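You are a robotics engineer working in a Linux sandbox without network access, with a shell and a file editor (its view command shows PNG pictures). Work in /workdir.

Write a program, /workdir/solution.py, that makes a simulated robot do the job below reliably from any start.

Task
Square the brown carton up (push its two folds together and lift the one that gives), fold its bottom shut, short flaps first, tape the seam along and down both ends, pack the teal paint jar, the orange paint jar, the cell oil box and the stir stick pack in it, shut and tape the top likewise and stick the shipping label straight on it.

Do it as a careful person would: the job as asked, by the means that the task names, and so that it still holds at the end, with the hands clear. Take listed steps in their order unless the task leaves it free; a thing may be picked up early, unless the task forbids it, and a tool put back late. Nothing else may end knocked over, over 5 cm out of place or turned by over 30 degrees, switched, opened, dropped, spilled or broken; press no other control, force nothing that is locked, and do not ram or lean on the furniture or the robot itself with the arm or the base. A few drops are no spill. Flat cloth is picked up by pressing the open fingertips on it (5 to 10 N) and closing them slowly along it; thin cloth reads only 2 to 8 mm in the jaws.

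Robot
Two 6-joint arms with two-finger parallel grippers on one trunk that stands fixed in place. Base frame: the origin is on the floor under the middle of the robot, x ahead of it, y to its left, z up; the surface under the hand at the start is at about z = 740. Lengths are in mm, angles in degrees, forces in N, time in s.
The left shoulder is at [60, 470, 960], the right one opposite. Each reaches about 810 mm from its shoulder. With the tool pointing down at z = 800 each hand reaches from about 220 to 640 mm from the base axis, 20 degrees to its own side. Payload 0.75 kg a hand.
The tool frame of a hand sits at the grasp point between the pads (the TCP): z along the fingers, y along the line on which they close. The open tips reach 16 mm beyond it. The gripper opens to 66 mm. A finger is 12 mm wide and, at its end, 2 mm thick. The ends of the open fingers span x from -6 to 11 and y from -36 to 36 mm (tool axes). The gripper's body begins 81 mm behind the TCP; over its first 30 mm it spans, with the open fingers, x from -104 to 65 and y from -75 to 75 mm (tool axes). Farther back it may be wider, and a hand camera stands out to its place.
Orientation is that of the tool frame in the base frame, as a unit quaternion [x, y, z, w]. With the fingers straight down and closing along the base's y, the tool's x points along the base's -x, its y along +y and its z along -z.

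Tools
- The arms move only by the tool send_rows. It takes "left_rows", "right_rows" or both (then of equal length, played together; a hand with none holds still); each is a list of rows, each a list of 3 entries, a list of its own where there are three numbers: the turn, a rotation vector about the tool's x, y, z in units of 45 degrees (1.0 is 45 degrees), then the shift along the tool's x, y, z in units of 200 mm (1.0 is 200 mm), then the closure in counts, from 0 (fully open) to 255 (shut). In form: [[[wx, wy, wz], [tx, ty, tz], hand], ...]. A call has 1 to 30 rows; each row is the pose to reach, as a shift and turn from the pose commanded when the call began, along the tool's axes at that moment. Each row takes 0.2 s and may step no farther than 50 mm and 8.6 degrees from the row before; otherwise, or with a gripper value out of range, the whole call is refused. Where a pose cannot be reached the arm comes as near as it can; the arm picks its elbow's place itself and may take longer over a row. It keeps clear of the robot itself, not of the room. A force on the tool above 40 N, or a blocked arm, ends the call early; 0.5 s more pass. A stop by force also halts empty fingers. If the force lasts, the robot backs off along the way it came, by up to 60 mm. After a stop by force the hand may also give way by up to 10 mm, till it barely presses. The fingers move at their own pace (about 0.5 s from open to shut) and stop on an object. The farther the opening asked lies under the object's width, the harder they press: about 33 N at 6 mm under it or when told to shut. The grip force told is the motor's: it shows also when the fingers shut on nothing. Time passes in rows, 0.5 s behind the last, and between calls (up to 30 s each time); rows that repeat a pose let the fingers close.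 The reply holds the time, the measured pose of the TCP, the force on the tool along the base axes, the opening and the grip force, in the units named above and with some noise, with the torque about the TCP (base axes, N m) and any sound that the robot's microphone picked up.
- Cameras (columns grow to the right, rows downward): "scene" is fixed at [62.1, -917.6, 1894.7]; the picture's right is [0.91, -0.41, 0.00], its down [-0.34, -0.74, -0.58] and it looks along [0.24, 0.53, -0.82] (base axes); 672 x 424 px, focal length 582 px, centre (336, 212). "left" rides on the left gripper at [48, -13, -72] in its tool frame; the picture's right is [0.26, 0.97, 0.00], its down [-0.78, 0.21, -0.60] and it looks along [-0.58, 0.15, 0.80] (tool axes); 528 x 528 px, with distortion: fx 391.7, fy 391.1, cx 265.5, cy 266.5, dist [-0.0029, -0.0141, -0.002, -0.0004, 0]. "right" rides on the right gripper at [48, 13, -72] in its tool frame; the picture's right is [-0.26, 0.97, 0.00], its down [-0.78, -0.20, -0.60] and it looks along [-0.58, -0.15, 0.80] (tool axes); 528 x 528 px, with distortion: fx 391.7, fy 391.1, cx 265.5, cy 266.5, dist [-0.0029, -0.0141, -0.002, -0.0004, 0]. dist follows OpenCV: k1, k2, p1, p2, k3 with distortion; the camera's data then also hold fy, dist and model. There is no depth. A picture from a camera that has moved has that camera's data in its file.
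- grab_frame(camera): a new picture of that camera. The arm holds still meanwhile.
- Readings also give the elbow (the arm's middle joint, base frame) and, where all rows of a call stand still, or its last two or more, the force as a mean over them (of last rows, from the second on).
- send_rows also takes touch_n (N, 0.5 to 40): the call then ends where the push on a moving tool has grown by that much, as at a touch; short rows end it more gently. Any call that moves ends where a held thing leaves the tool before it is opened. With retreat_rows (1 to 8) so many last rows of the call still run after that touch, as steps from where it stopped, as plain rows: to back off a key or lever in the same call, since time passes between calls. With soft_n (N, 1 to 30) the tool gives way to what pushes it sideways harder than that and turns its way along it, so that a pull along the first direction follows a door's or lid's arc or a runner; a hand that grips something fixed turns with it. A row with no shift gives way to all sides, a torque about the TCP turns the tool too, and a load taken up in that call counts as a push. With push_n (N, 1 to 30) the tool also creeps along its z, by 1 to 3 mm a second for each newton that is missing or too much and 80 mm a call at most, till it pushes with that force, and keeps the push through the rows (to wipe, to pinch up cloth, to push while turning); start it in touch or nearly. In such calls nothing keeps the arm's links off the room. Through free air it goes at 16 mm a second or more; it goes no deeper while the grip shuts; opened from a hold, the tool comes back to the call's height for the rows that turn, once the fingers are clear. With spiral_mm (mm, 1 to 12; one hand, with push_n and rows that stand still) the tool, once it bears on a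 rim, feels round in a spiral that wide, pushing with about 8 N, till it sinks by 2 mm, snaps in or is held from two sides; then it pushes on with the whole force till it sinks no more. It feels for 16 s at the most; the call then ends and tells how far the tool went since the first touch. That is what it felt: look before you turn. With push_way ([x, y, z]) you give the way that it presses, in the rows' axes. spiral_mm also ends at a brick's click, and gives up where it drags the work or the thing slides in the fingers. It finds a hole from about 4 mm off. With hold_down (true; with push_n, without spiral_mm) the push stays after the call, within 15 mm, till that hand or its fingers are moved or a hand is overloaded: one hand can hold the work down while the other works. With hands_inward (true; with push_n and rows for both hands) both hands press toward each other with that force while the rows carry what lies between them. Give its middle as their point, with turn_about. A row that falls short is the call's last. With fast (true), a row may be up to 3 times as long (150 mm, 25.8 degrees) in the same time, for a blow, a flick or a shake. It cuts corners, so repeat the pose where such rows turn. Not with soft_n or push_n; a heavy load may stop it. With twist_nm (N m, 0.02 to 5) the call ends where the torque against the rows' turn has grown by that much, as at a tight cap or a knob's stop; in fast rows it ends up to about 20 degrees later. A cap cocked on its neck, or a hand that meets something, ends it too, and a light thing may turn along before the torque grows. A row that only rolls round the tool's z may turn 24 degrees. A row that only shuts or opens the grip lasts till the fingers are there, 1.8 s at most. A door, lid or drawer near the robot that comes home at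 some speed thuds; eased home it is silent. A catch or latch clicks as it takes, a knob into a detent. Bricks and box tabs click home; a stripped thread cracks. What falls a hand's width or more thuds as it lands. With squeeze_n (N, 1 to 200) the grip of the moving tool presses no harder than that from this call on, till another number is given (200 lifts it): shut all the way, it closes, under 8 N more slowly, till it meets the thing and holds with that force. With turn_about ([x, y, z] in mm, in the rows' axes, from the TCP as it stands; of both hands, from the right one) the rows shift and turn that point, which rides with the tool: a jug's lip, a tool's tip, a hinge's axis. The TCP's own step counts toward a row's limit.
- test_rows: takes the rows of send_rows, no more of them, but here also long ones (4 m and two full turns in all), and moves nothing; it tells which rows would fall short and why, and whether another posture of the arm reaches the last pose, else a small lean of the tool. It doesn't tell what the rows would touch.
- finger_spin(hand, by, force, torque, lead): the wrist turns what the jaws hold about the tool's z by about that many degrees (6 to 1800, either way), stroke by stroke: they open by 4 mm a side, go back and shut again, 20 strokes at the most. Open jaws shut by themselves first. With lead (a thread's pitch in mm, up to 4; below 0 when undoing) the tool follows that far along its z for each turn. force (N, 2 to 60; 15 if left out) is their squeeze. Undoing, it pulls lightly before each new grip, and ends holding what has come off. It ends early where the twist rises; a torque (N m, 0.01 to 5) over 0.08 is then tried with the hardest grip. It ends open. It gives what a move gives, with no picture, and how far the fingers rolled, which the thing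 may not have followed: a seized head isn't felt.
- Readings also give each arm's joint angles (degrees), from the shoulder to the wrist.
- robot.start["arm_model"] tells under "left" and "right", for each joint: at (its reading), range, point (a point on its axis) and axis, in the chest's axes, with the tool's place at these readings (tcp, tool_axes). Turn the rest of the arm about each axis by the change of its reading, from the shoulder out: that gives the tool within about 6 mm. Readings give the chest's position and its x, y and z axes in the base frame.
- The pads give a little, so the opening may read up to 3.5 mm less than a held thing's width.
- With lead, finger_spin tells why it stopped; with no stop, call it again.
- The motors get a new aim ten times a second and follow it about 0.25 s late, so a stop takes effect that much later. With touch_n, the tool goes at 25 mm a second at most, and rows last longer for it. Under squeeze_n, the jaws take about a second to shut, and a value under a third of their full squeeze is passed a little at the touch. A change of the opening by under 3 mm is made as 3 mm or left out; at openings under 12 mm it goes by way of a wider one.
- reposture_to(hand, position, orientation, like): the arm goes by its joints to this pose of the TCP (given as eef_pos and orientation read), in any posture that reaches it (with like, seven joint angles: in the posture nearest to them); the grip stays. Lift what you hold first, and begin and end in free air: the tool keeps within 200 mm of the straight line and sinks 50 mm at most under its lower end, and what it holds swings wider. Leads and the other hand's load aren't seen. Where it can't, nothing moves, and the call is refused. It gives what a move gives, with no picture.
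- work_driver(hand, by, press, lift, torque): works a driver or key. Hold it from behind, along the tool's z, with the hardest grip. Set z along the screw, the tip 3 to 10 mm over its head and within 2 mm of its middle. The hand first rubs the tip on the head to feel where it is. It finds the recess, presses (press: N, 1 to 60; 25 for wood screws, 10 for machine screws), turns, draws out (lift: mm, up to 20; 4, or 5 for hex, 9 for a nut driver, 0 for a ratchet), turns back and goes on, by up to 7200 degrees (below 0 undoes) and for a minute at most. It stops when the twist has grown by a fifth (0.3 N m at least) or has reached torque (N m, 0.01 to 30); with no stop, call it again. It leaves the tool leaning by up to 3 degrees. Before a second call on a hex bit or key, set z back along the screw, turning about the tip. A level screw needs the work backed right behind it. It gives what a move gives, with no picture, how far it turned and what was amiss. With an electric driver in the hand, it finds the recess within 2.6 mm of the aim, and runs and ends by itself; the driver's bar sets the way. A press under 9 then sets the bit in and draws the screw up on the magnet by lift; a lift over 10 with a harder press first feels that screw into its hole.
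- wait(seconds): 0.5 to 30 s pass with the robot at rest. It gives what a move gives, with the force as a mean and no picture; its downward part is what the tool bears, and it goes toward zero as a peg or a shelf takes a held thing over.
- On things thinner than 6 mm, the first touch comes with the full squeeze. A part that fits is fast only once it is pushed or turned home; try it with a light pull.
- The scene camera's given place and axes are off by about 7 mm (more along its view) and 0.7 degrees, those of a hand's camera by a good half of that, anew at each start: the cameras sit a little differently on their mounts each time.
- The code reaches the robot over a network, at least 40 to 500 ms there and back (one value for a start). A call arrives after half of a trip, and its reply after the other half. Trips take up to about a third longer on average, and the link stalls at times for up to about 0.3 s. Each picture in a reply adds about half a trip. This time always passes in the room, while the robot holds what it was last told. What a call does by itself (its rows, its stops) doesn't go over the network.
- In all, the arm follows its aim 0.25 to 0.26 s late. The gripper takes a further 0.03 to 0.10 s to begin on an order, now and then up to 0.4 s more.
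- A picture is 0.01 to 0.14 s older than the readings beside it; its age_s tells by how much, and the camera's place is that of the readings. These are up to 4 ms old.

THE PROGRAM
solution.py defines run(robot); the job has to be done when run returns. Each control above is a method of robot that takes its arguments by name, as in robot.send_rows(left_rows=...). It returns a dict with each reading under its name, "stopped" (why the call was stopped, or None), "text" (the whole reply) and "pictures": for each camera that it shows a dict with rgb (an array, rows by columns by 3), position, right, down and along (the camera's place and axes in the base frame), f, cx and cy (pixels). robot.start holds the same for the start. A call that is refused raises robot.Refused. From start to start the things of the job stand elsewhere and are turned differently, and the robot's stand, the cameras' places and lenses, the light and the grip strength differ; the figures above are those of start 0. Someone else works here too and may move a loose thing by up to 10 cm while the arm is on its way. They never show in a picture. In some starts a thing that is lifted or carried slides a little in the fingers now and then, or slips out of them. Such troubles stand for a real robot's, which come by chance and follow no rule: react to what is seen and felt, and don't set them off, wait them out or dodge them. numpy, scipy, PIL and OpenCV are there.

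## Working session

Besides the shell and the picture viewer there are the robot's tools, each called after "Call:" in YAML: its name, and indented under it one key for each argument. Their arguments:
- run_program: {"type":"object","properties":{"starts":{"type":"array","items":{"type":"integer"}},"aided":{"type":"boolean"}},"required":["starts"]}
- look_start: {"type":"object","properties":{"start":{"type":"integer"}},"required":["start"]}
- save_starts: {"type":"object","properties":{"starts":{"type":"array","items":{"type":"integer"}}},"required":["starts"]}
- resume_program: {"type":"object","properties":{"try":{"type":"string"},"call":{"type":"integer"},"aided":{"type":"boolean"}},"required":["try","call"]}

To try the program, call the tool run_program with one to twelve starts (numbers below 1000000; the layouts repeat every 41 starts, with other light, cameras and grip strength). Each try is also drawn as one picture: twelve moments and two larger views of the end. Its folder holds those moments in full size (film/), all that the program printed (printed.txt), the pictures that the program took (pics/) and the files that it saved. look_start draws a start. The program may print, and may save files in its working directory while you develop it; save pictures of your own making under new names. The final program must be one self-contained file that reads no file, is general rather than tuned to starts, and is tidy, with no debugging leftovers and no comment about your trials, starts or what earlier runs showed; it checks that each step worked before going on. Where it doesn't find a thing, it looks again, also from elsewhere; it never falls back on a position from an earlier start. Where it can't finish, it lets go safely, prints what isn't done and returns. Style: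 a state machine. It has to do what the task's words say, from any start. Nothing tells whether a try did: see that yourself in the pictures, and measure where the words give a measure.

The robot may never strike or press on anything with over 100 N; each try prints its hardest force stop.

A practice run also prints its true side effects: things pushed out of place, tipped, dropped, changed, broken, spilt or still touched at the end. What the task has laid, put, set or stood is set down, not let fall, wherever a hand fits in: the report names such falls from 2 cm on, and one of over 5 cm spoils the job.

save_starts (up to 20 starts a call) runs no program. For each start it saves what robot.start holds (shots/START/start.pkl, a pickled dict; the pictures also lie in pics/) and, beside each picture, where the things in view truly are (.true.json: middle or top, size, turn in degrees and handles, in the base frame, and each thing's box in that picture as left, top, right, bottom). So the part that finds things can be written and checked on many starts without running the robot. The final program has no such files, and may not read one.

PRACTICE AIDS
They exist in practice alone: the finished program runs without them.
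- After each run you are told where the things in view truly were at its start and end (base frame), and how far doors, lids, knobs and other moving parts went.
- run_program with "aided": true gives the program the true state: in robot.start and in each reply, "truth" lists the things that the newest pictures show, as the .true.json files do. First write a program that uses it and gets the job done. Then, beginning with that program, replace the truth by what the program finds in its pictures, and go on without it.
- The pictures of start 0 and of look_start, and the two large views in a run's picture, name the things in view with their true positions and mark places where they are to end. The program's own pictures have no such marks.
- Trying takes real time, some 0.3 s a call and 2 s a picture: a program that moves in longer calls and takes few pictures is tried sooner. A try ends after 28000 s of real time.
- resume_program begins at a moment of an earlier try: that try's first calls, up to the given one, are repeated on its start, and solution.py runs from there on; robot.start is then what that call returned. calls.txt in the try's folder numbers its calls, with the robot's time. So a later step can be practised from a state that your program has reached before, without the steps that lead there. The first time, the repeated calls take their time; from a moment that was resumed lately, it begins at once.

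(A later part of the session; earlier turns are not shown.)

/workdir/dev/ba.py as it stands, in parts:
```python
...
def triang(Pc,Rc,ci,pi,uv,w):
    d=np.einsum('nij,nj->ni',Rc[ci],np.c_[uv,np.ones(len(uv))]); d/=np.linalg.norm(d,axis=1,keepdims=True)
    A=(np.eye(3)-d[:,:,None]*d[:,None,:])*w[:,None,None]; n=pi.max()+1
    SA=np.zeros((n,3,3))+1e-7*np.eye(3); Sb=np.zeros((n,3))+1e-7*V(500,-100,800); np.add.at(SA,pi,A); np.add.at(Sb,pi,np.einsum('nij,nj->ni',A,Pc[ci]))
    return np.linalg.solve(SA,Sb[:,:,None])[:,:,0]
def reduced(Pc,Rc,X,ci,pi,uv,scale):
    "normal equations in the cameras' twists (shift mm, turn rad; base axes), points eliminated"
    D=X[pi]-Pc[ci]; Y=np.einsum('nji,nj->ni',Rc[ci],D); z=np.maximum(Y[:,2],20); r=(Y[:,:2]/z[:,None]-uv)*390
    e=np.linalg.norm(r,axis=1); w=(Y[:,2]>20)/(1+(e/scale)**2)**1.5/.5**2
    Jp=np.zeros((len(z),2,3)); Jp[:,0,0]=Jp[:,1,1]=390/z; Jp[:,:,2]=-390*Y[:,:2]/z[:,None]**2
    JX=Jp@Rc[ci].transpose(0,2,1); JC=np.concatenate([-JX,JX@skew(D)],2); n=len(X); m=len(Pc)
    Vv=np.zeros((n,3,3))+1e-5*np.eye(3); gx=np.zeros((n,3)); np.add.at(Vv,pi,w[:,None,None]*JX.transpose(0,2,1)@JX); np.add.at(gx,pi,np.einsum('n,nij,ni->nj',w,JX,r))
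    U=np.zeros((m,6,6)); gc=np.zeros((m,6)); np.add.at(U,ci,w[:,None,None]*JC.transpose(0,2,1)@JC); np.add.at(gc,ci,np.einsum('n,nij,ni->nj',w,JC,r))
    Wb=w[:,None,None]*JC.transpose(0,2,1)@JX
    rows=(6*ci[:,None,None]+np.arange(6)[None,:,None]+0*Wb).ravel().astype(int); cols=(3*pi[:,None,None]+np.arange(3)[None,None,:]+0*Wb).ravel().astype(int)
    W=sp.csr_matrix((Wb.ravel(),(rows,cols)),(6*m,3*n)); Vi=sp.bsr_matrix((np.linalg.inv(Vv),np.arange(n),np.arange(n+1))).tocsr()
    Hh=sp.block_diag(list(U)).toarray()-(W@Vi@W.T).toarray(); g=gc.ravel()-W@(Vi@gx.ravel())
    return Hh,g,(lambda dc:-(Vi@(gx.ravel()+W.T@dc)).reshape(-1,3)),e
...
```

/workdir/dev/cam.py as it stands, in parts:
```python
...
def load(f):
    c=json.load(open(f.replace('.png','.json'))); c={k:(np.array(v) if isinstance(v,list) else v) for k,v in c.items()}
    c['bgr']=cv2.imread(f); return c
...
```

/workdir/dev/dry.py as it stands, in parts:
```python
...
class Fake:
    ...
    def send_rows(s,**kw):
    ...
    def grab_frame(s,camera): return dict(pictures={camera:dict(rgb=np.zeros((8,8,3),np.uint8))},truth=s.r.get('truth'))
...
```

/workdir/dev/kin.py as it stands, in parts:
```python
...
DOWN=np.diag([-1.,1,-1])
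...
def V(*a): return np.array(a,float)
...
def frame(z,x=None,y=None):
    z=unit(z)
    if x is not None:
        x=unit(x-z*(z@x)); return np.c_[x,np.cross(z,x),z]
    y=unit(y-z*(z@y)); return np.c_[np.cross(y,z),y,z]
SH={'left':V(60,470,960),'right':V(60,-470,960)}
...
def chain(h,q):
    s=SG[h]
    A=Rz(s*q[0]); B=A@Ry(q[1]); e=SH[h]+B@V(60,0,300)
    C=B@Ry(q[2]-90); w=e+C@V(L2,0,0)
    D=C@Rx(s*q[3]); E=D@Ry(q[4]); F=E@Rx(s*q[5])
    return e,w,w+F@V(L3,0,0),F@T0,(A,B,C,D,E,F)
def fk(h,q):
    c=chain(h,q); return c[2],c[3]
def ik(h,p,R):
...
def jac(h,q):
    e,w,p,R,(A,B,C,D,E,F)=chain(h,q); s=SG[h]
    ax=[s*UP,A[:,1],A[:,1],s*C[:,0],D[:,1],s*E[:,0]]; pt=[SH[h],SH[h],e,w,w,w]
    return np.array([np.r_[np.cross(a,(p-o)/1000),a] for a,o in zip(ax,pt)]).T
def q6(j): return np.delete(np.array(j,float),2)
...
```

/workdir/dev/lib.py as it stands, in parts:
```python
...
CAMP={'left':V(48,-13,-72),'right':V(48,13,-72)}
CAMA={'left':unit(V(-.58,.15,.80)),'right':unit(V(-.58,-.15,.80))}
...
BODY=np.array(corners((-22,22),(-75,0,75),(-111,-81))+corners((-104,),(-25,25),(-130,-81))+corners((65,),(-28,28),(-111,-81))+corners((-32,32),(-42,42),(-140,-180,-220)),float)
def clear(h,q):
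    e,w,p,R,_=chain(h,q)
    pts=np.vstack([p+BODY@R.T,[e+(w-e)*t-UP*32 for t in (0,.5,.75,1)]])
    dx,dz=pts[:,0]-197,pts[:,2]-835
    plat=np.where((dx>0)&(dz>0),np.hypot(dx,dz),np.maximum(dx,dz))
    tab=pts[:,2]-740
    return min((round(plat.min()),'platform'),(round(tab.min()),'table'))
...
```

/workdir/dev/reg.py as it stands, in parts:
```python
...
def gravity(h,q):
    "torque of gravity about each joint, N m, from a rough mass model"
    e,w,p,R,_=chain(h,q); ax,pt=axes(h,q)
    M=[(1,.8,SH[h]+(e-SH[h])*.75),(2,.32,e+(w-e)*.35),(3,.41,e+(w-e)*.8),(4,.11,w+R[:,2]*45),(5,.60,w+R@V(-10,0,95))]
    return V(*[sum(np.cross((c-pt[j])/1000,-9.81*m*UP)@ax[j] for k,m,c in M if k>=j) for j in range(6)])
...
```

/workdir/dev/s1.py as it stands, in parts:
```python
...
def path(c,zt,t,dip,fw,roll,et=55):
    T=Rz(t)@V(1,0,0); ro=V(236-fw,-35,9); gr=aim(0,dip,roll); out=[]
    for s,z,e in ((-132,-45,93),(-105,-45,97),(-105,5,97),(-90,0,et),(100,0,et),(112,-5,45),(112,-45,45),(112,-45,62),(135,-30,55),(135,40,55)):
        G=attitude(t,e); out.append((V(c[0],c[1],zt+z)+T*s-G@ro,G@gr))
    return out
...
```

```bash
cd /workdir; cat > dev/fr.py <<'E'
import sys; sys.path.insert(0,'/workdir/dev')
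from reg import *
from scipy.optimize import least_squares
for run in ('054_start7','054_start0','054_start12'):
    L=[json.loads(l) for l in open(f'/workdir/runs/{run}/moves.jsonl')]
    st=pickle.load(open(f'/workdir/shots/{run[9:]}/start.pkl','rb'))
    for h in H:
        rows=[]; prev=None; p0=V(*st[h+'_eef_pos']); R0=Rot.from_quat(st[h+'_orientation']).as_matrix()
        for l in L:
            q=q6(l['r'][h+'_joint angles']); p,R=V(*l['cmd'][h][0]),np.array(l['cmd'][h][1]); s=ik(h,p,R)
            if not s: prev=None; continue
            qc=min(s,key=lambda x:np.abs(x-q).sum())
            if prev is not None and np.abs(qc-prev).max()>3 and abs(q[4])>10 and not l['r']['stopped']:
                Ji=np.linalg.inv(jac(h,qc)); d=(p-p0)/1000
                G=np.degrees(Ji@np.array([np.r_[a/1000,0,0,0] for a in np.eye(3)]+[np.radians(np.r_[np.cross(a,d),a]) for a in np.eye(3)]).T)
                sg=np.clip((qc-prev)/2,-1,1); t=gravity(h,q)
                rows.append((q-qc,np.c_[G,np.diag(-sg),np.diag(t)[:,1:],np.diag(-sg*np.abs(t))[:,1:3]]))
            prev=qc
        E=np.concatenate([r[0] for r in rows]); A=np.vstack([r[1] for r in rows]); w=np.ones(len(E)); pr=np.r_[[.02]*3,[.1]*3,[.1]*6,[.2]*5,[1]*2]
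        for it in range(10):
            th=np.linalg.solve((A.T*w)@A+np.diag(pr**2),(A.T*w)@E); r=E-A@th; w=1/(1+(r/.2)**2)
        print(run[-7:],h[0],'shift',th[:3],'turn',th[3:6],'toDOWN',rv(DOWN@R0.T),'\n   dead',th[6:12],'sag',th[12:17],'mu',th[17:],'mad',1.48*np.median(np.abs(r.reshape(-1,6)),axis=0))
E
python3 dev/fr.py; cd dev; python3 - <<'E'
from kin import *
import pickle
m=0
for s in range(60):
    d=pickle.load(open(f'/workdir/shots/{s}/start.pkl','rb'))
    for h in SH:
        q=q6(d[h+'_joint angles']); p,R=fk(h,q); m=max(m,np.abs(p-d[h+'_eef_pos']).max())
    if s<6: print(d['left_eef_pos'],d['right_eef_pos'],d['chest position'])
print(m,[k for k in d]); print(d['pictures']['left'].keys(),d['pictures']['scene'].keys())
E
```

```text
_start7 l shift [-0.04  0.48  7.53] turn [-0.78 -0.83  0.01] toDOWN [-0.57 -0.8   0.11] 
   dead [0.1  0.36 0.2  0.22 0.12 0.28] sag [ 0.22 -0.01  0.8   0.95  0.35] mu [0.08 0.12] mad [0.1  0.26 0.36 0.21 0.23 0.24]
_start7 r shift [0.31 0.55 8.65] turn [ 1.   -0.67  0.02] toDOWN [ 0.92 -0.57 -0.34] 
   dead [0.16 0.24 0.54 0.19 0.23 0.17] sag [0.19 0.16 0.67 0.06 0.02] mu [ 0.1  -0.02] mad [0.16 0.17 0.2  0.14 0.28 0.26]
_start0 l shift [ 0.39  0.25 10.22] turn [-0.91 -0.68  0.04] toDOWN [-0.8  -0.69  0.34] 
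   dead [0.12 0.56 0.49 0.2  0.23 0.34] sag [0.19 0.03 0.32 0.14 0.52] mu [ 0.04 -0.02] mad [0.09 0.2  0.27 0.23 0.25 0.16]
_start0 r shift [1.17 0.24 4.18] turn [ 0.27 -0.79  0.07] toDOWN [ 0.23 -0.92 -0.11] 
   dead [0.09 0.33 0.54 0.15 0.28 0.22] sag [0.16 0.11 0.6  0.18 0.49] mu [ 0.07 -0.  ] mad [0.13 0.17 0.24 0.14 0.16 0.18]
start12 l shift [-0.23  0.56  8.72] turn [-1.01 -0.52  0.07] toDOWN [-0.8  -0.57  0.34] 
   dead [0.08 0.38 0.22 0.19 0.24 0.22] sag [0.17 0.06 0.65 0.73 0.24] mu [0.07 0.09] mad [0.1  0.11 0.24 0.24 0.21 0.24]
start12 r shift [0.65 0.47 5.56] turn [ 0.48 -0.76 -0.07] toDOWN [ 0.34 -0.57 -0.23] 
   dead [0.12 0.45 0.51 0.3  0.24 0.22] sag [ 0.18  0.12  0.54  0.52 -0.36] mu [ 0.06 -0.03] mad [0.13 0.1  0.15 0.18 0.17 0.25]
[347.9, 49.4, 973.8] [367.5, -335.5, 1006.8] [-0.1, 0.0, 959.9]
[278.4, 76.0, 1078.9] [348.8, -228.5, 1048.6] [-0.1, 0.0, 959.9]
[345.7, 63.0, 981.6] [411.4, -301.7, 996.5] [0.1, 0.1, 960.0]
[339.0, 97.4, 1036.4] [443.9, -281.3, 1011.9] [-0.1, 0.1, 960.2]
[329.8, 123.5, 1020.0] [363.2, -204.9, 989.7] [-0.1, -0.2, 960.0]
[284.7, 43.5, 1070.3] [363.4, -261.0, 983.7] [-0.2, 0.0, 959.9]
0.9342682069310513 ['stopped', 'text', 't', 'left_eef_pos', 'left_orientation', 'left_ft_force', 'left_ft_torque', 'left_finger_gap', 'left_finger_force', 'left_joint angles', 'left_elbow', 'right_eef_pos', 'right_orientation', 'right_ft_force', 'right_ft_torque', 'right_finger_gap', 'right_finger_force', 'right_joint angles', 'right_elbow', 'chest position', 'chest axes', 'pictures', 'arm_model']
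dict_keys(['position', 'right', 'down', 'along', 'f', 'cx', 'cy', 'fy', 'dist', 'model', 'age_s', 'rgb']) dict_keys(['position', 'right', 'down', 'along', 'f', 'cx', 'cy', 'age_s', 'rgb'])
```

```bash
mkdir -p /workdir/src; cd /workdir
cat > src/00_head.py <<'E'
"""Erect, fill, tape and label a carton with two soft arms.

Lengths are in mm, angles in degrees, forces in N, all in the base frame.
"""
from collections import namedtuple

import cv2
import numpy as np
from scipy import sparse
from scipy.spatial.transform import Rotation

TABLE = 740.0


class Trouble(Exception):
    """A step did not work out."""


# ---------------------------------------------------------------- geometry

def vec(*values):
    return np.array(values, float)


UP = vec(0, 0, 1)
norm = np.linalg.norm


def unit(v):
    return np.asarray(v, float) / norm(v)


def sin(angle):
    return np.sin(np.radians(angle))


def cos(angle):
    return np.cos(np.radians(angle))


def wrap(angle, period=360):
    return (angle + period / 2) % period - period / 2


def heading(angle):
    return vec(cos(angle), sin(angle), 0)


def azimuth(v):
    return np.degrees(np.arctan2(v[1], v[0]))


def rot_x(a):
    return np.array([[1, 0, 0], [0, cos(a), -sin(a)], [0, sin(a), cos(a)]])


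def rot_y(a):
    return np.array([[cos(a), 0, sin(a)], [0, 1, 0], [-sin(a), 0, cos(a)]])


def rot_z(a):
    return np.array([[cos(a), -sin(a), 0], [sin(a), cos(a), 0], [0, 0, 1]])


def turn(rotation_vector):
    return Rotation.from_rotvec(rotation_vector, degrees=True).as_matrix()


def rotvec(matrix):
    return Rotation.from_matrix(matrix).as_rotvec(degrees=True)


def aim(az, dip, roll=0):
    """Tool axes for fingers that point toward az and dip below the level.

    At roll 0 the jaws close level and the camera hangs below the fingers.
    """
    return rot_z(az) @ rot_y(dip - 90) @ np.diag([-1., 1, -1]) @ rot_z(roll)


class Pose(namedtuple("Pose", "p R")):
    """A place p and axes R."""

    def at(self, local):
        return self.p + np.asarray(local, float) @ self.R.T

    def local(self, point):
        return (point - self.p) @ self.R

    def shifted(self, shift):
        return Pose(self.p + shift, self.R)

    def raised(self, height):
        return self.shifted(UP * height)

    def backed(self, distance):
        return self.shifted(-distance * self.R[:, 2])

    def turned(self, rotation, pivot):
        return Pose(pivot + rotation @ (self.p - pivot), rotation @ self.R)

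    def then(self, other):
        return Pose(self.at(other.p), self.R @ other.R)

    def inverse(self):
        return Pose(-self.p @ self.R, self.R.T)

    def apart(self, other):
        return norm(other.p - self.p), norm(rotvec(self.R.T @ other.R))

    def toward(self, other, share):
        return Pose(self.p + share * (other.p - self.p),
                    self.R @ turn(share * rotvec(self.R.T @ other.R)))


def tips_at(point, axes):
    """The tool pose that has the middle of the fingertips at a point."""
    return Pose(point - 16 * axes[:, 2], axes)


E
cat > src/10_arm.py <<'E'
# ---------------------------------------------------------------- the arms

OPEN, SHUT = 0, 255
JOINT_LOW = vec(-172, -100, 5, -172, -102, -172)
JOINT_HIGH = vec(172, 68, 175, 172, 123, 172)
COMPLIANCE = vec(.8, .127, .155, .88, .38, 2.9)     # degrees per N m of load
OWN_SAG = vec(0, .18, .08, .6, .4, .2)              # per N m of own weight
FRICTION = vec(.08, .33, .36, .17, .18, .2)         # degrees of dead band
GEAR_FRICTION = vec(0, .06, .02, 0, 0, 0)           # more per N m
UPPER_ARM, FOREARM, HAND, CRANK = 305.94, 300.0, 199.9, 11.31
TOOL_AXES = aim(0, 0)


def closure(gap):
    """The gripper value for an opening in mm."""
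    return int(np.clip(255 * (1 - gap / 66), OPEN, SHUT))


class Arm:
    """One arm. Its joint angles and poses are true ones: read plus offset."""

    def __init__(self, name):
        self.name = name
        self.side = 1 if name == "right" else -1
        self.shoulder = vec(60, -470 * self.side, 960)
        self.offset = np.zeros(6)
        self.mount_error = np.zeros(6)
        self.bias = np.zeros(6)         # lead learnt from the last errors
        self.lean = np.zeros(6)         # the way each joint last turned
        self.load = (0.0, np.zeros(3))  # weight held, and where in the tool
        self.grip = OPEN
        self.sent = None                # the command that rows start from
        self.goal = None                # joint angles aimed at

    def read(self, reply):
        name = self.name
        raw = np.delete(reply[name + "_joint angles"], 2)
        self.told = Pose(vec(*reply[name + "_eef_pos"]), Rotation.from_quat(
            reply[name + "_orientation"]).as_matrix())
        self.q = self.nearby(raw, self.told) + self.offset
        self.pose = self.forward(self.q)
        self.force = vec(*reply[name + "_ft_force"])
        self.gap = reply[name + "_finger_gap"]

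    def nearby(self, q, pose):
        """Joint angles next to q that put the tool at the pose."""
        here, jacobian = self.forward(q), self.jacobian(q)
        miss = np.r_[np.degrees(pose.p - here.p) / 1000,
                     rotvec(pose.R @ here.R.T)]
        return q + np.linalg.solve(
            jacobian.T @ jacobian + 1e-3 * np.eye(6), jacobian.T @ miss)

    def links(self, q):
        """The joints' axes, a point on each, and the tool's pose."""
        waist = rot_z(self.side * q[0])
        elbow = self.shoulder + waist @ rot_y(q[1]) @ vec(60, 0, 300)
        forearm = waist @ rot_y(q[1] + q[2] - 90)
        wrist = elbow + FOREARM * forearm[:, 0]
        rolled = forearm @ rot_x(self.side * q[3])
        hand = rolled @ rot_y(q[4]) @ rot_x(self.side * q[5])
        axes = np.array([self.side * UP, waist[:, 1], waist[:, 1],
                         self.side * forearm[:, 0], rolled[:, 1],
                         self.side * hand[:, 0]])
        points = np.array([self.shoulder] * 2 + [elbow] + [wrist] * 3)
        return axes, points, Pose(wrist + HAND * hand[:, 0], hand @ TOOL_AXES)

    def forward(self, q):
        return self.links(q)[2]

    def jacobian(self, q, point=None):
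        """Shift (m) of a point on the tool and its turn, per joint radian."""
        axes, points, tool = self.links(q)
        lever = ((tool.p if point is None else point) - points) / 1000
        return np.c_[np.cross(axes, lever), axes].T

    def postures(self, pose):
        """The joint angles, with the wrist either way, that reach a pose."""
        wrist = pose.p - HAND * pose.R[:, 2] - self.shoulder
        c = (wrist @ wrist - UPPER_ARM ** 2 - FOREARM ** 2) / (
            2 * UPPER_ARM * FOREARM)
        if abs(c) > 1:
            return []
        bend = np.degrees(np.arccos(c))
        rise = (azimuth([norm(wrist[:2]), wrist[2]])
                + azimuth([UPPER_ARM + FOREARM * c, FOREARM * sin(bend)]))
        m = (rot_z(azimuth(wrist)) @ rot_y(bend - rise)).T @ pose.R \
            @ TOOL_AXES.T
        pitch = np.degrees(np.arccos(np.clip(m[0, 0], -1, 1)))
        found = [vec(self.side * azimuth(wrist), 90 - CRANK - rise,
                     bend + CRANK,
                     self.side * azimuth([-s * m[2, 0], s * m[1, 0]]),
                     s * pitch,
                     self.side * azimuth([s * m[0, 2], s * m[0, 1]]))
                 for s in (1, -1)]
        return [q for q in found if self.margin(q) >= 0]

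    def margin(self, q):
        """How far the nearest joint is from its limit."""
        raw = q - self.offset
        return min((raw - JOINT_LOW).min(), (JOINT_HIGH - raw).min())

    def follow(self, q, poses):
        """Joint angles along the poses, going on from q; None if it jumps."""
        path = []
        for pose in poses:
            options = self.postures(pose)
            if not options:
                return None
            best = min(options, key=lambda x: np.abs(x - q).sum())
            if np.abs(best - q).max() > (50 if abs(q[4]) > 8 else 100):
                return None
            path.append(best)
            q = best
        return path

    def command(self, q, push):
        """The pose to ask for so that the arm rests at q and pushes so."""
        axes, points, tool = self.links(q)
        elbow, wrist = points[2:4]

        def torque(weight, centre):
            return np.cross(centre - points, -weight * UP / 1000).dot(
                axes.T).diagonal()

        upper = torque(7.8, (self.shoulder + 3 * elbow) / 4)
        lower = torque(7.2, .4 * elbow + .6 * wrist)
        own = (upper * (np.arange(6) < 2) + lower * (np.arange(6) < 3)
               + torque(7, tool.at((-8, 0, -113))))
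        held = torque(self.load[0], tool.at(self.load[1]))
        friction = FRICTION + GEAR_FRICTION * np.abs(own + held)
        return self.forward(
            q - self.offset + self.bias + friction * self.lean - OWN_SAG * own
            + COMPLIANCE * (push @ self.jacobian(q)[:3] - held))

    @property
    def target(self):
        return self.forward(self.goal)

    @property
    def tips(self):
        return self.pose.at((0, 0, 16))


def spread(waypoints, mm, deg):
    """Poses in small steps along lists of waypoints that are run together."""
    rows = []
    for i in range(max(map(len, waypoints)) - 1):
        legs = [(w[min(i, len(w) - 1)], w[min(i + 1, len(w) - 1)])
                for w in waypoints]
        length = max(np.max(np.divide(a.apart(b), (mm, deg))) for a, b in legs)
        steps = max(1, int(np.ceil(length - 1e-6)))
        rows += [[a.toward(b, k / steps) for a, b in legs]
                 for k in range(1, steps + 1)]
    return [list(path) for path in zip(*rows)]


def eased(start, path):
    """The joint path with shorter steps at both of its ends."""
    before = path[-2] if len(path) > 1 else start
    first = [start + .4 * (path[0] - start)] if len(path) > 1 else []
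    last = [before + share * (path[-1] - before) for share in (.55, .85, 1)]
    return first + path[:-1] + last


E
cat > src/20_rig.py <<'E'
# ---------------------------------------------------------------- moving

class Stopped(Trouble):
    """A move was ended early by force."""


class Rig:
    """Both arms, driven to true poses."""

    def __init__(self, robot):
        self.robot = robot
        self.left, self.right = self.arms = Arm("left"), Arm("right")
        self.scene_error = np.zeros(6)
        self.heard = []
        self.take(robot.start)
        for arm in self.arms:
            arm.sent, arm.goal = arm.told, arm.q

    def take(self, reply):
        self.reply = reply
        self.heard.append(str(reply.get("heard") or ""))
        for arm in self.arms:
            arm.read(reply)
        return reply

    def wait(self, seconds=0.5):
        self.take(self.robot.wait(seconds=seconds))

    def anchor(self, arm, pose=None):
        """Command a pose absolutely, in free air: rows then start from it."""
        goal = arm.q if pose is None else min(
            arm.postures(pose), key=lambda q: np.abs(q - arm.q).sum())
        arm.bias, arm.lean = np.zeros(6), np.zeros(6)
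        sent = arm.command(goal, np.zeros(3))
        self.take(self.robot.reposture_to(
            hand=arm.name, position=sent.p.tolist(),
            orientation=Rotation.from_matrix(sent.R).as_quat().tolist(),
            like=np.insert(goal - arm.offset, 2, 0).tolist()))
        arm.sent, arm.goal = sent, goal

    def play(self, paths, push=None, relax=False, **options):
        """Run joint paths of equal length, {arm: [angles]}, together.

        push is {arm: force} to be reached by the end; relax lets the learnt
        lead die away on the way.
        """
        commands = []
        for arm, path in paths.items():
            poses, bias = [arm.sent], arm.bias
            force = (push or {}).get(arm, np.zeros(3))
            for k, q in enumerate(path, 1):
                share = k / len(path)
                arm.lean = np.clip(arm.lean + (q - arm.goal) / .1, -1, 1)
                arm.bias = bias * (1 - share) if relax else bias
                arm.goal = q
                poses.append(arm.command(q, force * share))
            arm.bias = arm.bias + COMPLIANCE * (
                force @ arm.jacobian(arm.goal)[:3])
            commands.append(poses)
        commands = spread(commands, 48, 8.3)
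        for first in range(0, len(commands[0]), 30):
            rows = {}
            for arm, poses in zip(paths, commands):
                steps = [arm.sent.inverse().then(pose)
                         for pose in poses[first:first + 30]]
                rows[arm.name + "_rows"] = [
                    [(rotvec(s.R) / 45).tolist(), (s.p / 200).tolist(),
                     arm.grip] for s in steps]
                arm.sent = arm.sent.then(steps[-1])
            stopped = self.take(self.robot.send_rows(**rows, **options))[
                "stopped"]
            if stopped:
                for arm in paths:
                    arm.bias, arm.lean = np.zeros(6), np.zeros(6)
                    arm.goal = arm.q
                    arm.sent = arm.command(arm.q, np.zeros(3))
                raise Stopped(stopped)

    def plan(self, left, right, mm, deg):
        """Joint paths along straight lines through the waypoints."""
        ways = {arm: [arm.target] + ([way] if isinstance(way, Pose) else way)
                for arm, way in zip(self.arms, (left, right)) if way}
        paths = {}
        for arm, poses in zip(ways, spread(list(ways.values()), mm, deg)):
            start = arm.follow(arm.q, [arm.target])
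            arm.goal = start[0] if start else arm.goal
            paths[arm] = arm.follow(arm.goal, poses)
            if paths[arm] is None:
                raise Trouble(f"the {arm.name} arm cannot follow its path")
        return paths

    def move(self, left=None, right=None, mm=30, deg=7, relax=True, **options):
        """Go through a pose or a list of poses with either arm or both."""
        paths = self.plan(left, right, mm, deg)
        self.play({arm: eased(arm.goal, path) for arm, path in paths.items()},
                  relax=relax, **options)

    def go(self, arm, way, **options):
        self.move(**{arm.name: way}, **options)

    def learn(self, arm, gain):
        """Add a share of the joints' errors to the lead."""
        error = arm.goal - arm.q
        if np.abs(error[[3, 5]]).max() > 12:
            wrong = arm.pose.inverse().then(arm.target)
            error = arm.nearby(arm.q, arm.pose.then(wrong)) - arm.q
        overshot = error * arm.lean < -.12
        arm.lean = np.where(np.abs(error) > .12, np.sign(error), arm.lean)
        arm.bias = arm.bias + gain * error * np.where(overshot, .5, 1)

    def settle(self, *arms, within=1.5, tries=3):
        """Close in on the poses aimed at."""
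        for _ in range(tries):
            off = [arm for arm in arms
                   if norm(arm.tips - arm.target.at((0, 0, 16))) > within]
            if not off:
                return
            for arm in off:
                self.learn(arm, .9)
            self.play({arm: [arm.goal] * 2 for arm in off})

    def reach(self, arm, way, within=1.5, **options):
        self.go(arm, way, **options)
        self.settle(arm, within=within)

    def track(self, left=None, right=None, gain=.7, limit=26, mm=20, deg=6):
        """Follow poses one by one against loads, up to a limit of force."""
        ways = {arm: way for arm, way in zip(self.arms, (left, right)) if way}
        for i in range(max(map(len, ways.values()))):
            step = {arm.name: way[min(i, len(way) - 1)]
                    for arm, way in ways.items()}
            self.play(self.plan(step.get("left"), step.get("right"), mm, deg))
            if any(norm(arm.force) > limit for arm in ways):
                return False
            for arm in ways:
                self.learn(arm, gain)
        return True

    def grip(self, arm, value, **options):
        arm.grip = value
        self.play({arm: [arm.goal] * 3}, **options)

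    def swing(self, left=None, right=None):
        """Go to postures by the joints."""
        goals = {arm: q for arm, q in zip(self.arms, (left, right))
                 if q is not None}
        steps = 1 + int(max(np.abs((q - arm.goal) / (4, 4, 4, 6, 6, 7)).max()
                            for arm, q in goals.items()))
        self.play({arm: eased(arm.goal, [
            arm.goal + (q - arm.goal) * k / steps for k in range(1, steps + 1)])
            for arm, q in goals.items()}, relax=True)

    def look(self, arm=None):
        """A picture from an arm's camera, or from the scene camera."""
        name = arm.name if arm else "scene"
        reply = self.robot.grab_frame(camera=name)
        if arm:
            arm.read(reply)
        view = View(reply["pictures"][name], arm)
        view.correct(self.scene_error if arm is None
                     else np.r_[arm.offset, arm.mount_error])
        return view


E
cat > src/30_calib.py <<'E'
# ---------------------------------------------------------------- cameras

class View:
    """A picture with its camera's pose (x right, y down, z along)."""

    def __init__(self, picture, arm):
        self.rgb = np.ascontiguousarray(picture["rgb"], np.uint8)
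        self.arm = arm
        self.lens = np.array([[picture["f"], 0, picture["cx"]],
                              [0, picture.get("fy", picture["f"]),
                               picture["cy"]], [0, 0, 1]])
        self.dist = np.array(picture.get("dist", np.zeros(5)), float)
        u, _, v = np.linalg.svd(np.c_[picture["right"], picture["down"],
                                      picture["along"]])
        self.pose = self.mount = Pose(vec(*picture["position"]), u @ v)
        if arm:
            self.raw = arm.q - arm.offset
            self.mount = arm.told.inverse().then(self.pose)

    def correct(self, errors):
        """Set the pose for the joints' offsets and the mount's errors."""
        shift, tilt = errors[-6:-3], errors[-3:]
        self.pose = self.mount.then(Pose(shift, turn(tilt)))
        if self.arm:
            self.tool = self.arm.forward(self.raw + errors[:6])
            self.pose = self.tool.then(self.pose)

    def twists(self):
        """The camera's shift (mm) and turn (rad) per unit of each error."""
        by_mount = np.kron(np.diag([1, np.radians(1)]), self.pose.R)
        if not self.arm:
            return by_mount
        by_joint = self.arm.jacobian(self.raw, self.pose.p) * np.radians(
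            np.repeat([1000, 1], 3))[:, None]
        return np.c_[by_joint, by_mount]

    def flat(self, pixels):
        """Undistorted picture coordinates at unit depth."""
        return cv2.undistortPoints(np.reshape(pixels, (-1, 1, 2)).astype(float),
                                   self.lens, self.dist).reshape(-1, 2)

    def rays(self, flat):
        rays = np.c_[flat, np.ones(len(flat))] @ self.pose.R.T
        return rays / norm(rays, axis=1, keepdims=True)


def features(view):
    """Distinct spots of a picture, apart from the fingers."""
    mask = np.full(view.rgb.shape[:2], 255, np.uint8)
    if view.arm:
        for finger in ([(0, 220), (170, 135), (185, 200), (15, 528), (0, 528)],
                       [(360, 195), (415, 185), (528, 255), (528, 528),
                        (425, 528)]):
            cv2.fillPoly(mask, [np.array(finger)], 0)
        mask = np.ascontiguousarray(mask[:, ::-view.arm.side])
    spots, looks = cv2.SIFT_create(1000, contrastThreshold=.02).detectAndCompute(
        cv2.cvtColor(view.rgb, cv2.COLOR_RGB2GRAY), mask)
    if len(spots) < 8:
        return np.zeros((0, 2)), np.zeros((0, 128), np.float32)
    return (view.flat([spot.pt for spot in spots]),
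            np.sqrt(looks / looks.sum(1, keepdims=True)))


def matches(a, b, spots_a, spots_b, slack):
    """Index pairs of the spots that two views share."""
    (flat_a, looks_a), (flat_b, looks_b) = spots_a, spots_b
    if min(len(flat_a), len(flat_b)) < 8:
        return []
    likeness = looks_a @ looks_b.T
    second, best = np.partition(likeness, -2, axis=1)[:, -2:].T
    mate = likeness.argmax(1)
    across = np.cross(unit(b.pose.p - a.pose.p), a.rays(flat_a))
    off_plane = (across * b.rays(flat_b[mate])).sum(1) / norm(across, axis=1)
    i = np.flatnonzero((1 - best < .6 * (1 - second)) & (best > .9)
                       & (likeness.argmax(0)[mate] == np.arange(len(mate)))
                       & (np.abs(off_plane) < sin(slack)))
    if len(i) < 7:
        return []
    pairs = flat_a[i], flat_b[mate[i]]
    fits = [(cv2.findHomography(*pairs, cv2.RANSAC, .0065)[1], 6)]
    if len(i) >= 12:
        fits.append((cv2.findEssentialMat(*pairs, np.eye(3), cv2.RANSAC, .99,
                                          .0026)[1], 12))
    keep = np.zeros(len(i), bool)
    for inliers, least in fits:
        if inliers is not None and inliers.sum() >= least:
            keep |= inliers.ravel() > 0
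    return zip(i[keep], mate[i[keep]])


def sightings(views):
    """Arrays of view, point and picture place for points seen thrice."""
    spots = [features(view) for view in views]
    first = np.cumsum([0] + [len(flat) for flat, _ in spots])
    links = np.array([(first[a] + i, first[b] + j)
                      for a in range(len(views)) for b in range(a)
                      for i, j in matches(views[a], views[b], spots[a],
                                          spots[b], 9)]).reshape(-1, 2)
    _, point = sparse.csgraph.connected_components(sparse.coo_matrix(
        (np.ones(len(links)), links.T), (first[-1],) * 2), directed=False)
    view = np.repeat(np.arange(len(views)), np.diff(first))
    _, which, repeats = np.unique(point * len(views) + view,
                                  return_inverse=True, return_counts=True)
    keep = repeats[which] == 1
    keep &= np.bincount(point, keep)[point] >= 3
    return (view[keep], np.unique(point[keep], return_inverse=True)[1],
            np.vstack([flat for flat, _ in spots])[keep])


def sum_by(index, values):
    total = np.zeros((index.max() + 1,) + values.shape[1:])
    np.add.at(total, index, values)
    return total


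def adjust(views):
    """Bundle adjustment: joint offsets and mount errors of the left arm and
    the right arm, then the scene camera's errors; and their uncertainty."""
    arm_spread = [1.3, .4, .3, 2.5, 1.8, 1.8, 2, 2, 5, .4, .4, .4]
    prior = vec(*arm_spread, *arm_spread, 5, 5, 10, .6, .6, .6) ** -2
    parts = [slice(24, 30) if not view.arm else
             slice(0, 12) if view.arm.side < 0 else slice(12, 24)
             for view in views]
    seen_by, point, flat = sightings(views)
    if len(point) < 100:
        raise Trouble("too little to see for the calibration")
    errors, places = np.zeros(30), None
    for scale in (30, 30, 20, 12, 8, 5, 3, 2, 1.5, 1.2, 1, 1, 1, 1):
        twists = np.zeros((len(views), 6, 30))
        for view, part, twist in zip(views, parts, twists):
            view.correct(errors[part])
            twist[:, part] = view.twists()
        eyes = np.array([view.pose.p for view in views])[seen_by]
        axes = np.array([view.pose.R for view in views])[seen_by]
        if places is None:
            rays = np.einsum("nij,nj->ni", axes, np.c_[flat, np.ones(len(flat))])
            rays /= norm(rays, axis=1, keepdims=True)
            across = np.eye(3) - rays[:, :, None] * rays[:, None]
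            places = np.linalg.solve(
                sum_by(point, across) + 1e-7 * np.eye(3),
                sum_by(point, across @ eyes[:, :, None]))[:, :, 0]
        sight = places[point] - eyes
        local = np.einsum("nji,nj->ni", axes, sight)
        depth = np.maximum(local[:, 2:], 20)
        miss = (local[:, :2] / depth - flat) * 390
        root = (local[:, 2] > 20) * (
            1 + (norm(miss, axis=1) / scale) ** 2) ** -.75
        by_place = np.concatenate(
            [np.tile(np.eye(2), (len(flat), 1, 1)),
             -(local[:, :2] / depth)[:, :, None]], 2
        ) @ axes.transpose(0, 2, 1) * (390 * root / depth[:, 0])[:, None, None]
        by_error = np.concatenate(
            [-by_place, np.cross(by_place, sight[:, None])], 2) @ twists[seen_by]
        both = np.concatenate([by_error, (miss * root[:, None])[:, :, None]], 2)
        mixed = sum_by(point, by_place.transpose(0, 2, 1) @ both)
        moved = np.linalg.solve(sum_by(
            point, by_place.transpose(0, 2, 1) @ by_place) + 1e-5 * np.eye(3),
            mixed)
        normal = (np.tensordot(both, both, ([0, 1], [0, 1]))
                  - np.tensordot(mixed, moved, ([0, 1], [0, 1])))
        covariance = np.linalg.inv(normal[:30, :30] + np.diag(prior))
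        step = -covariance @ (normal[:30, 30] + prior * errors)
        errors = errors + step
        places = places - np.clip(moved @ np.r_[step, 1], -60, 60)
    return errors, np.sqrt(covariance.diagonal()), np.mean(root > .5)


E
cat > dev/core.py <<'E'
"import the src modules as one namespace"
import glob,sys
exec(''.join(open(f).read() for f in sorted(glob.glob('/workdir/src/*.py'))))
np.set_printoptions(precision=1,suppress=True,linewidth=200)
E
cat > dev/caltest.py <<'E'
import sys,json,time,pickle; sys.path.insert(0,'/workdir/dev')
from core import *
import core
def views(run):
    out=[]; A={h:Arm(h) for h in('left','right')}
    for l in map(json.loads,open(run+'/looks.jsonl')):
        f=f"{run}/L{l['n']:03d}_{l['cam']}"; pic=json.load(open(f+'.json')); pic['rgb']=cv2.imread(f+'.png')[:,:,::-1]
        a=A.get(l['cam'])
        if a: a.read(l['r'])
        v=View(pic,a)
        if a:
            # readings were those of the move before: take the nominal mount and back out the pose
            v.f=f
        out.append(v)
    for a in A.values():
        vs=[v for v in out if v.arm is a]; m=Pose(np.median([v.mount.p for v in vs],0),vs[0].mount.R@turn(np.median([rotvec(vs[0].mount.R.T@v.mount.R) for v in vs],0)))
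        for v in vs: v.raw=a.nearby(v.raw,v.pose.then(m.inverse())); v.mount=m
    return out,A
def tcp_err(A,vs,e1,e2):
    o=[]
    for k,a in enumerate(A.values()):
        d=[norm(a.forward(v.raw+e1[12*k:12*k+6]).p-a.forward(v.raw+e2[12*k:12*k+6]).p) for v in vs if v.arm is a]; o+=[np.mean(d),np.max(d)]
    return np.array(o)
if __name__=='__main__':
  np.set_printoptions(precision=2)
  f0=core.features; C={}
  core.features=lambda v:C.setdefault(id(v),None) or C.__setitem__(id(v),f0(v)) or C[id(v)]
  for s in (7,0,12):
    C.clear(); vs,A=views(f'/workdir/runs/054_start{s}'); t=time.time(); e,sd,inl=adjust(vs)
    print(s,len(vs),'inl %.2f %.0fs'%(inl,time.time()-t),'\n L',e[:12],'\n R',e[12:24],'\n S',e[24:],'sd',sd[24:]); pickle.dump(e,open(f'/workdir/runs/054_start{s}/cal.pkl','wb'))
    rng=np.random.default_rng(0)
    for n in (8,12,18):
        for rep in range(3):
            sub=[vs[0]]+[v for a in A.values() for v in rng.choice([v for v in vs if v.arm is a],n,replace=False)]
            for v in sub: v.correct(np.zeros(12 if v.arm else 6))
            t=time.time(); e2,sd,inl=adjust(sub); print('  n',n,tcp_err(A,vs,e,e2),'sd',sd[[0,3,4,12,15,16]],'inl %.2f'%inl,'%.0fs'%(time.time()-t))
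E
python3 dev/caltest.py
```

```text
7 88 inl 0.77 10s 
 L [-1.78 -0.14  0.23  3.3   1.53  2.54 -0.3  -2.39 -7.   -0.11 -0.25  0.16] 
 R [ 0.74  0.32 -0.31  0.05 -1.92 -2.39  0.11 -0.16 -2.21  0.41 -0.98  0.91] 
 S [18.73 -0.81  6.65  0.38 -0.59 -0.07] sd [1.7  1.89 0.73 0.11 0.1  0.06]
  n 8 [1.36 1.92 1.91 3.09] sd [0.05 0.06 0.07 0.1  0.07 0.09] inl 0.95 0s
  n 8 [1.25 1.52 1.19 1.63] sd [0.07 0.06 0.05 0.07 0.04 0.1 ] inl 0.91 0s
  n 8 [0.94 1.32 1.49 2.24] sd [0.07 0.07 0.1  0.1  0.04 0.09] inl 0.92 0s
  n 12 [0.36 0.56 0.63 1.03] sd [0.04 0.05 0.05 0.07 0.02 0.02] inl 0.87 0s
  n 12 [0.41 0.49 0.63 0.87] sd [0.03 0.03 0.04 0.05 0.03 0.06] inl 0.89 0s
  n 12 [0.29 0.44 0.5  0.74] sd [0.03 0.03 0.04 0.04 0.02 0.04] inl 0.87 1s
  n 18 [0.51 0.72 0.47 0.57] sd [0.02 0.02 0.03 0.03 0.02 0.03] inl 0.88 1s
  n 18 [0.78 0.96 0.66 0.92] sd [0.02 0.02 0.03 0.03 0.01 0.01] inl 0.87 1s
  n 18 [0.28 0.34 0.31 0.42] sd [0.02 0.02 0.03 0.05 0.02 0.02] inl 0.84 1s
0 89 inl 0.66 14s 
 L [ 0.12  0.03  0.13 -0.24 -1.34 -1.43  2.85 -2.77 -6.96  0.35 -0.18  0.03] 
 R [ 0.94  0.24 -0.4  -2.7  -0.61 -0.09  2.08  0.76  8.03 -0.47 -1.07  0.86] 
 S [ 0.88 -0.98  2.66 -0.12  0.19 -0.19] sd [4.34 4.35 3.17 0.17 0.17 0.12]
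  n 8 [1.83 2.42 1.37 1.79] sd [0.04 0.02 0.02 0.05 0.03 0.03] inl 0.88 0s
  n 8 [3.49 4.62 1.29 1.72] sd [0.04 0.02 0.02 0.03 0.03 0.04] inl 0.91 0s
  n 8 [1.45 1.7  1.71 2.13] sd [0.03 0.02 0.02 0.03 0.03 0.03] inl 0.79 1s
  n 12 [1.7  2.18 1.23 1.8 ] sd [0.02 0.02 0.02 0.02 0.02 0.03] inl 0.84 1s
  n 12 [0.62 0.86 0.92 1.2 ] sd [0.03 0.02 0.01 0.02 0.02 0.04] inl 0.85 1s
  n 12 [2.06 2.74 0.81 1.56] sd [0.03 0.02 0.02 0.03 0.02 0.04] inl 0.87 1s
  n 18 [0.65 0.92 0.8  1.01] sd [0.01 0.01 0.01 0.01 0.01 0.02] inl 0.79 2s
  n 18 [0.34 0.4  0.41 0.76] sd [0.02 0.01 0.01 0.02 0.01 0.03] inl 0.70 2s
  n 18 [0.4  0.43 0.41 0.59] sd [0.01 0.01 0.01 0.01 0.01 0.02] inl 0.75 2s
12 89 inl 0.80 12s 
 L [-1.17 -0.04  0.17  3.09  1.32  2.47 -0.53 -0.44  6.25 -0.04 -0.28  0.68] 
 R [ 0.76  0.37 -0.02 -2.01  0.63 -2.06  1.57 -1.08  8.    0.49 -0.77  0.65] 
 S [ 2.47 -0.8   4.2   0.2  -0.21 -0.01] sd [2.79 3.81 1.81 0.21 0.15 0.09]
  n 8 [0.44 0.53 0.68 0.88] sd [0.05 0.02 0.03 0.05 0.04 0.07] inl 0.94 0s
  n 8 [0.61 0.73 0.51 0.83] sd [0.03 0.02 0.03 0.02 0.02 0.03] inl 0.94 0s
  n 8 [1.1  1.34 0.84 1.31] sd [0.07 0.03 0.03 0.06 0.04 0.07] inl 0.94 0s
  n 12 [0.21 0.28 0.53 0.83] sd [0.02 0.02 0.03 0.03 0.02 0.04] inl 0.90 1s
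  n 12 [0.56 0.6  0.25 0.33] sd [0.02 0.01 0.02 0.02 0.02 0.02] inl 0.91 1s
  n 12 [0.81 1.04 0.81 1.29] sd [0.03 0.02 0.02 0.02 0.02 0.04] inl 0.89 1s
  n 18 [0.2  0.3  0.28 0.38] sd [0.01 0.01 0.01 0.01 0.01 0.02] inl 0.89 2s
  n 18 [0.26 0.28 0.29 0.45] sd [0.01 0.01 0.01 0.01 0.01 0.02] inl 0.90 1s
  n 18 [0.26 0.33 0.24 0.37] sd [0.01 0.01 0.01 0.01 0.01 0.02] inl 0.89 1s
```

```bash
cd /workdir; python3 - <<'E'
s=open('src/30_calib.py').read()
s=s.replace("""            self.tool = self.arm.forward(self.raw + errors[:6])
""","""            self.q = self.raw + errors[:6]
            self.tool = self.arm.forward(self.q)
""").replace("self.arm.jacobian(self.raw, self.pose.p)","self.arm.jacobian(self.q, self.pose.p)")
open('src/30_calib.py','w').write(s)
E
sed -i 's/for n in (8,12,18)/for n in (14,)/; s/range(3)/range(2)/' dev/caltest.py; python3 dev/caltest.py
```

```text
7 88 inl 0.77 10s 
 L [-1.78 -0.14  0.23  3.29  1.54  2.17 -0.65 -2.4  -6.93 -0.11 -0.04 -0.13] 
 R [ 0.74  0.32 -0.31  0.05 -1.92 -1.06 -1.06 -0.15 -2.19  0.41 -0.19 -0.16] 
 S [18.7  -0.9   6.64  0.38 -0.58 -0.07] sd [1.7  1.89 0.73 0.11 0.1  0.06]
  n 14 [0.69 0.89 0.41 0.76] sd [0.02 0.03 0.04 0.03 0.01 0.03] inl 0.88 1s
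  n 14 [0.61 0.78 0.78 1.27] sd [0.03 0.04 0.04 0.04 0.02 0.05] inl 0.90 1s
0 89 inl 0.66 14s 
 L [ 0.11  0.05  0.13 -0.24 -1.34 -1.57  2.71 -2.78 -6.95  0.35 -0.09 -0.09] 
 R [ 0.94  0.24 -0.4  -2.71 -0.61  1.21  1.07  0.75  8.06 -0.47 -0.29 -0.18] 
 S [ 1.   -0.94  2.99 -0.11  0.19 -0.18] sd [4.34 4.35 3.18 0.17 0.17 0.13]
  n 14 [0.52 0.81 0.45 0.82] sd [0.01 0.01 0.02 0.02 0.01 0.02] inl 0.82 1s
  n 14 [1.21 1.6  0.38 0.48] sd [0.02 0.01 0.01 0.02 0.02 0.03] inl 0.77 1s
12 89 inl 0.80 11s 
 L [-1.17 -0.04  0.17  3.1   1.32  1.7  -1.14 -0.43  6.25 -0.04  0.17  0.07] 
 R [ 0.76  0.37 -0.03 -2.01  0.64 -1.    0.75 -1.08  8.    0.49 -0.15 -0.2 ] 
 S [ 2.48 -0.8   4.2   0.2  -0.21 -0.01] sd [2.79 3.81 1.8  0.21 0.15 0.09]
  n 14 [0.54 0.72 0.62 0.84] sd [0.02 0.01 0.02 0.02 0.02 0.03] inl 0.91 1s
  n 14 [0.26 0.32 0.18 0.3 ] sd [0.02 0.01 0.01 0.02 0.01 0.02] inl 0.92 1s
```

```bash
cd /workdir; cat > dev/genposes.py <<'E'
import sys; sys.path.insert(0,'/workdir/dev')
from core import *
import lib,kin
PARK={'left':vec(0,-25,105,0,75,0),'right':vec(0,-25,105,0,75,0)}
def safe(h,q):
    e,w,p,R,_=kin.chain(h,q); pts=np.vstack([p+lib.BODY@R.T,p+16*R[:,2]])
    return lib.clear(h,q)[0]>45 and pts[:,2].min()>885 and pts[:,0].max()<575
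for h in PARK:
    a=Arm(h); best=None
    for seed in range(40):
        rng=np.random.default_rng(seed); L=[]
        while len(L)<15:
            p=vec(rng.uniform(230,540),rng.uniform(-300,200) if h=='left' else rng.uniform(-600,0),rng.uniform(900,1100))
            s=[q for q in a.postures(Pose(p,aim(azimuth(p-a.shoulder)+rng.uniform(-70,70),rng.uniform(25,92),rng.uniform(-150,150)))) if q[4]>15 and abs(q[3])<100 and q[2]>28 and abs(q[5])<150]
            if not s: continue
            q=np.round(s[0]/5)*5; t=a.forward(q); c=t.at(lib.CAMP[h]); d=t.R@lib.CAMA[h]
            if d[2]>-.45: continue
            g=c+d*(760-c[2])/d[2]
            if 360<g[0]<720 and (-400<g[1]<120 if h=='left' else -500<g[1]<40) and safe(h,q): L.append(q)
        J=np.array([np.r_[a.jacobian(q)[:3]/.3,a.jacobian(q)[3:]] for q in L]); Q=np.array(L)
        score=np.log(Q.std(0)).sum()
        q=PARK[h]; order=[]; tot=0
        while L:
            L.sort(key=lambda x:np.abs((x-q)*vec(1,1,1,.7,.7,.55)).max())
            for i,x in enumerate(L):
                if all(safe(h,q+(x-q)*k) for k in np.linspace(0,1,9)): break
            else: order=None; break
            tot+=np.abs((x-q)*vec(1,1,1,.7,.7,.55)).max(); q=L.pop(i); order.append(q)
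        if order and all(safe(h,q+(PARK[h]-q)*k) for k in np.linspace(0,1,12)) and (best is None or score-tot/1500>best[0]): best=(score-tot/1500,order,tot)
    print(h,best[2],np.array(best[1]).std(0),a.forward(PARK[h]).p); print([tuple(int(x) for x in q) for q in best[1]])
E
python3 dev/genposes.py
```

```text
left 627.0 [12.9 15.7 23.3 40.3 23.9 71.5] [ 367.5  470.  1128.2]
[(40, 20, 75, -10, 75, -15), (30, 30, 70, 15, 70, -45), (60, 10, 80, -20, 75, -35), (65, 20, 65, 0, 95, -10), (75, 30, 75, -30, 75, -25), (55, 0, 95, 10, 85, 25), (55, -5, 110, -20, 60, 5), (40, 50, 50, 55, 70, 15), (60, 45, 45, -5, 85, 70), (60, 40, 35, -5, 90, -10), (55, 30, 40, -10, 90, -80), (70, 30, 90, -85, 30, -145), (80, 5, 105, -70, 45, -135), (50, 10, 105, 85, 25, 35), (55, 25, 80, -25, 20, 150)]
right 570.0 [26.6 21.4 28.6 30.6 23.  90.1] [ 367.5 -470.  1128.2]
[(20, -5, 130, 25, 25, 50), (35, -15, 115, 15, 65, -5), (45, 10, 100, -10, 60, -50), (5, 15, 85, 0, 80, -105), (-25, -10, 105, 0, 85, -110), (5, -40, 140, 15, 60, -85), (-5, -40, 160, 5, 25, -95), (50, -10, 140, 90, 15, 25), (15, -30, 145, 15, 20, 115), (55, 15, 100, -20, 60, 145), (40, 5, 95, -5, 70, 130), (60, 15, 75, 5, 70, 95), (35, 20, 80, -5, 40, 130), (35, 20, 70, -5, 85, 45), (80, -35, 150, -65, 60, -40)]
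```

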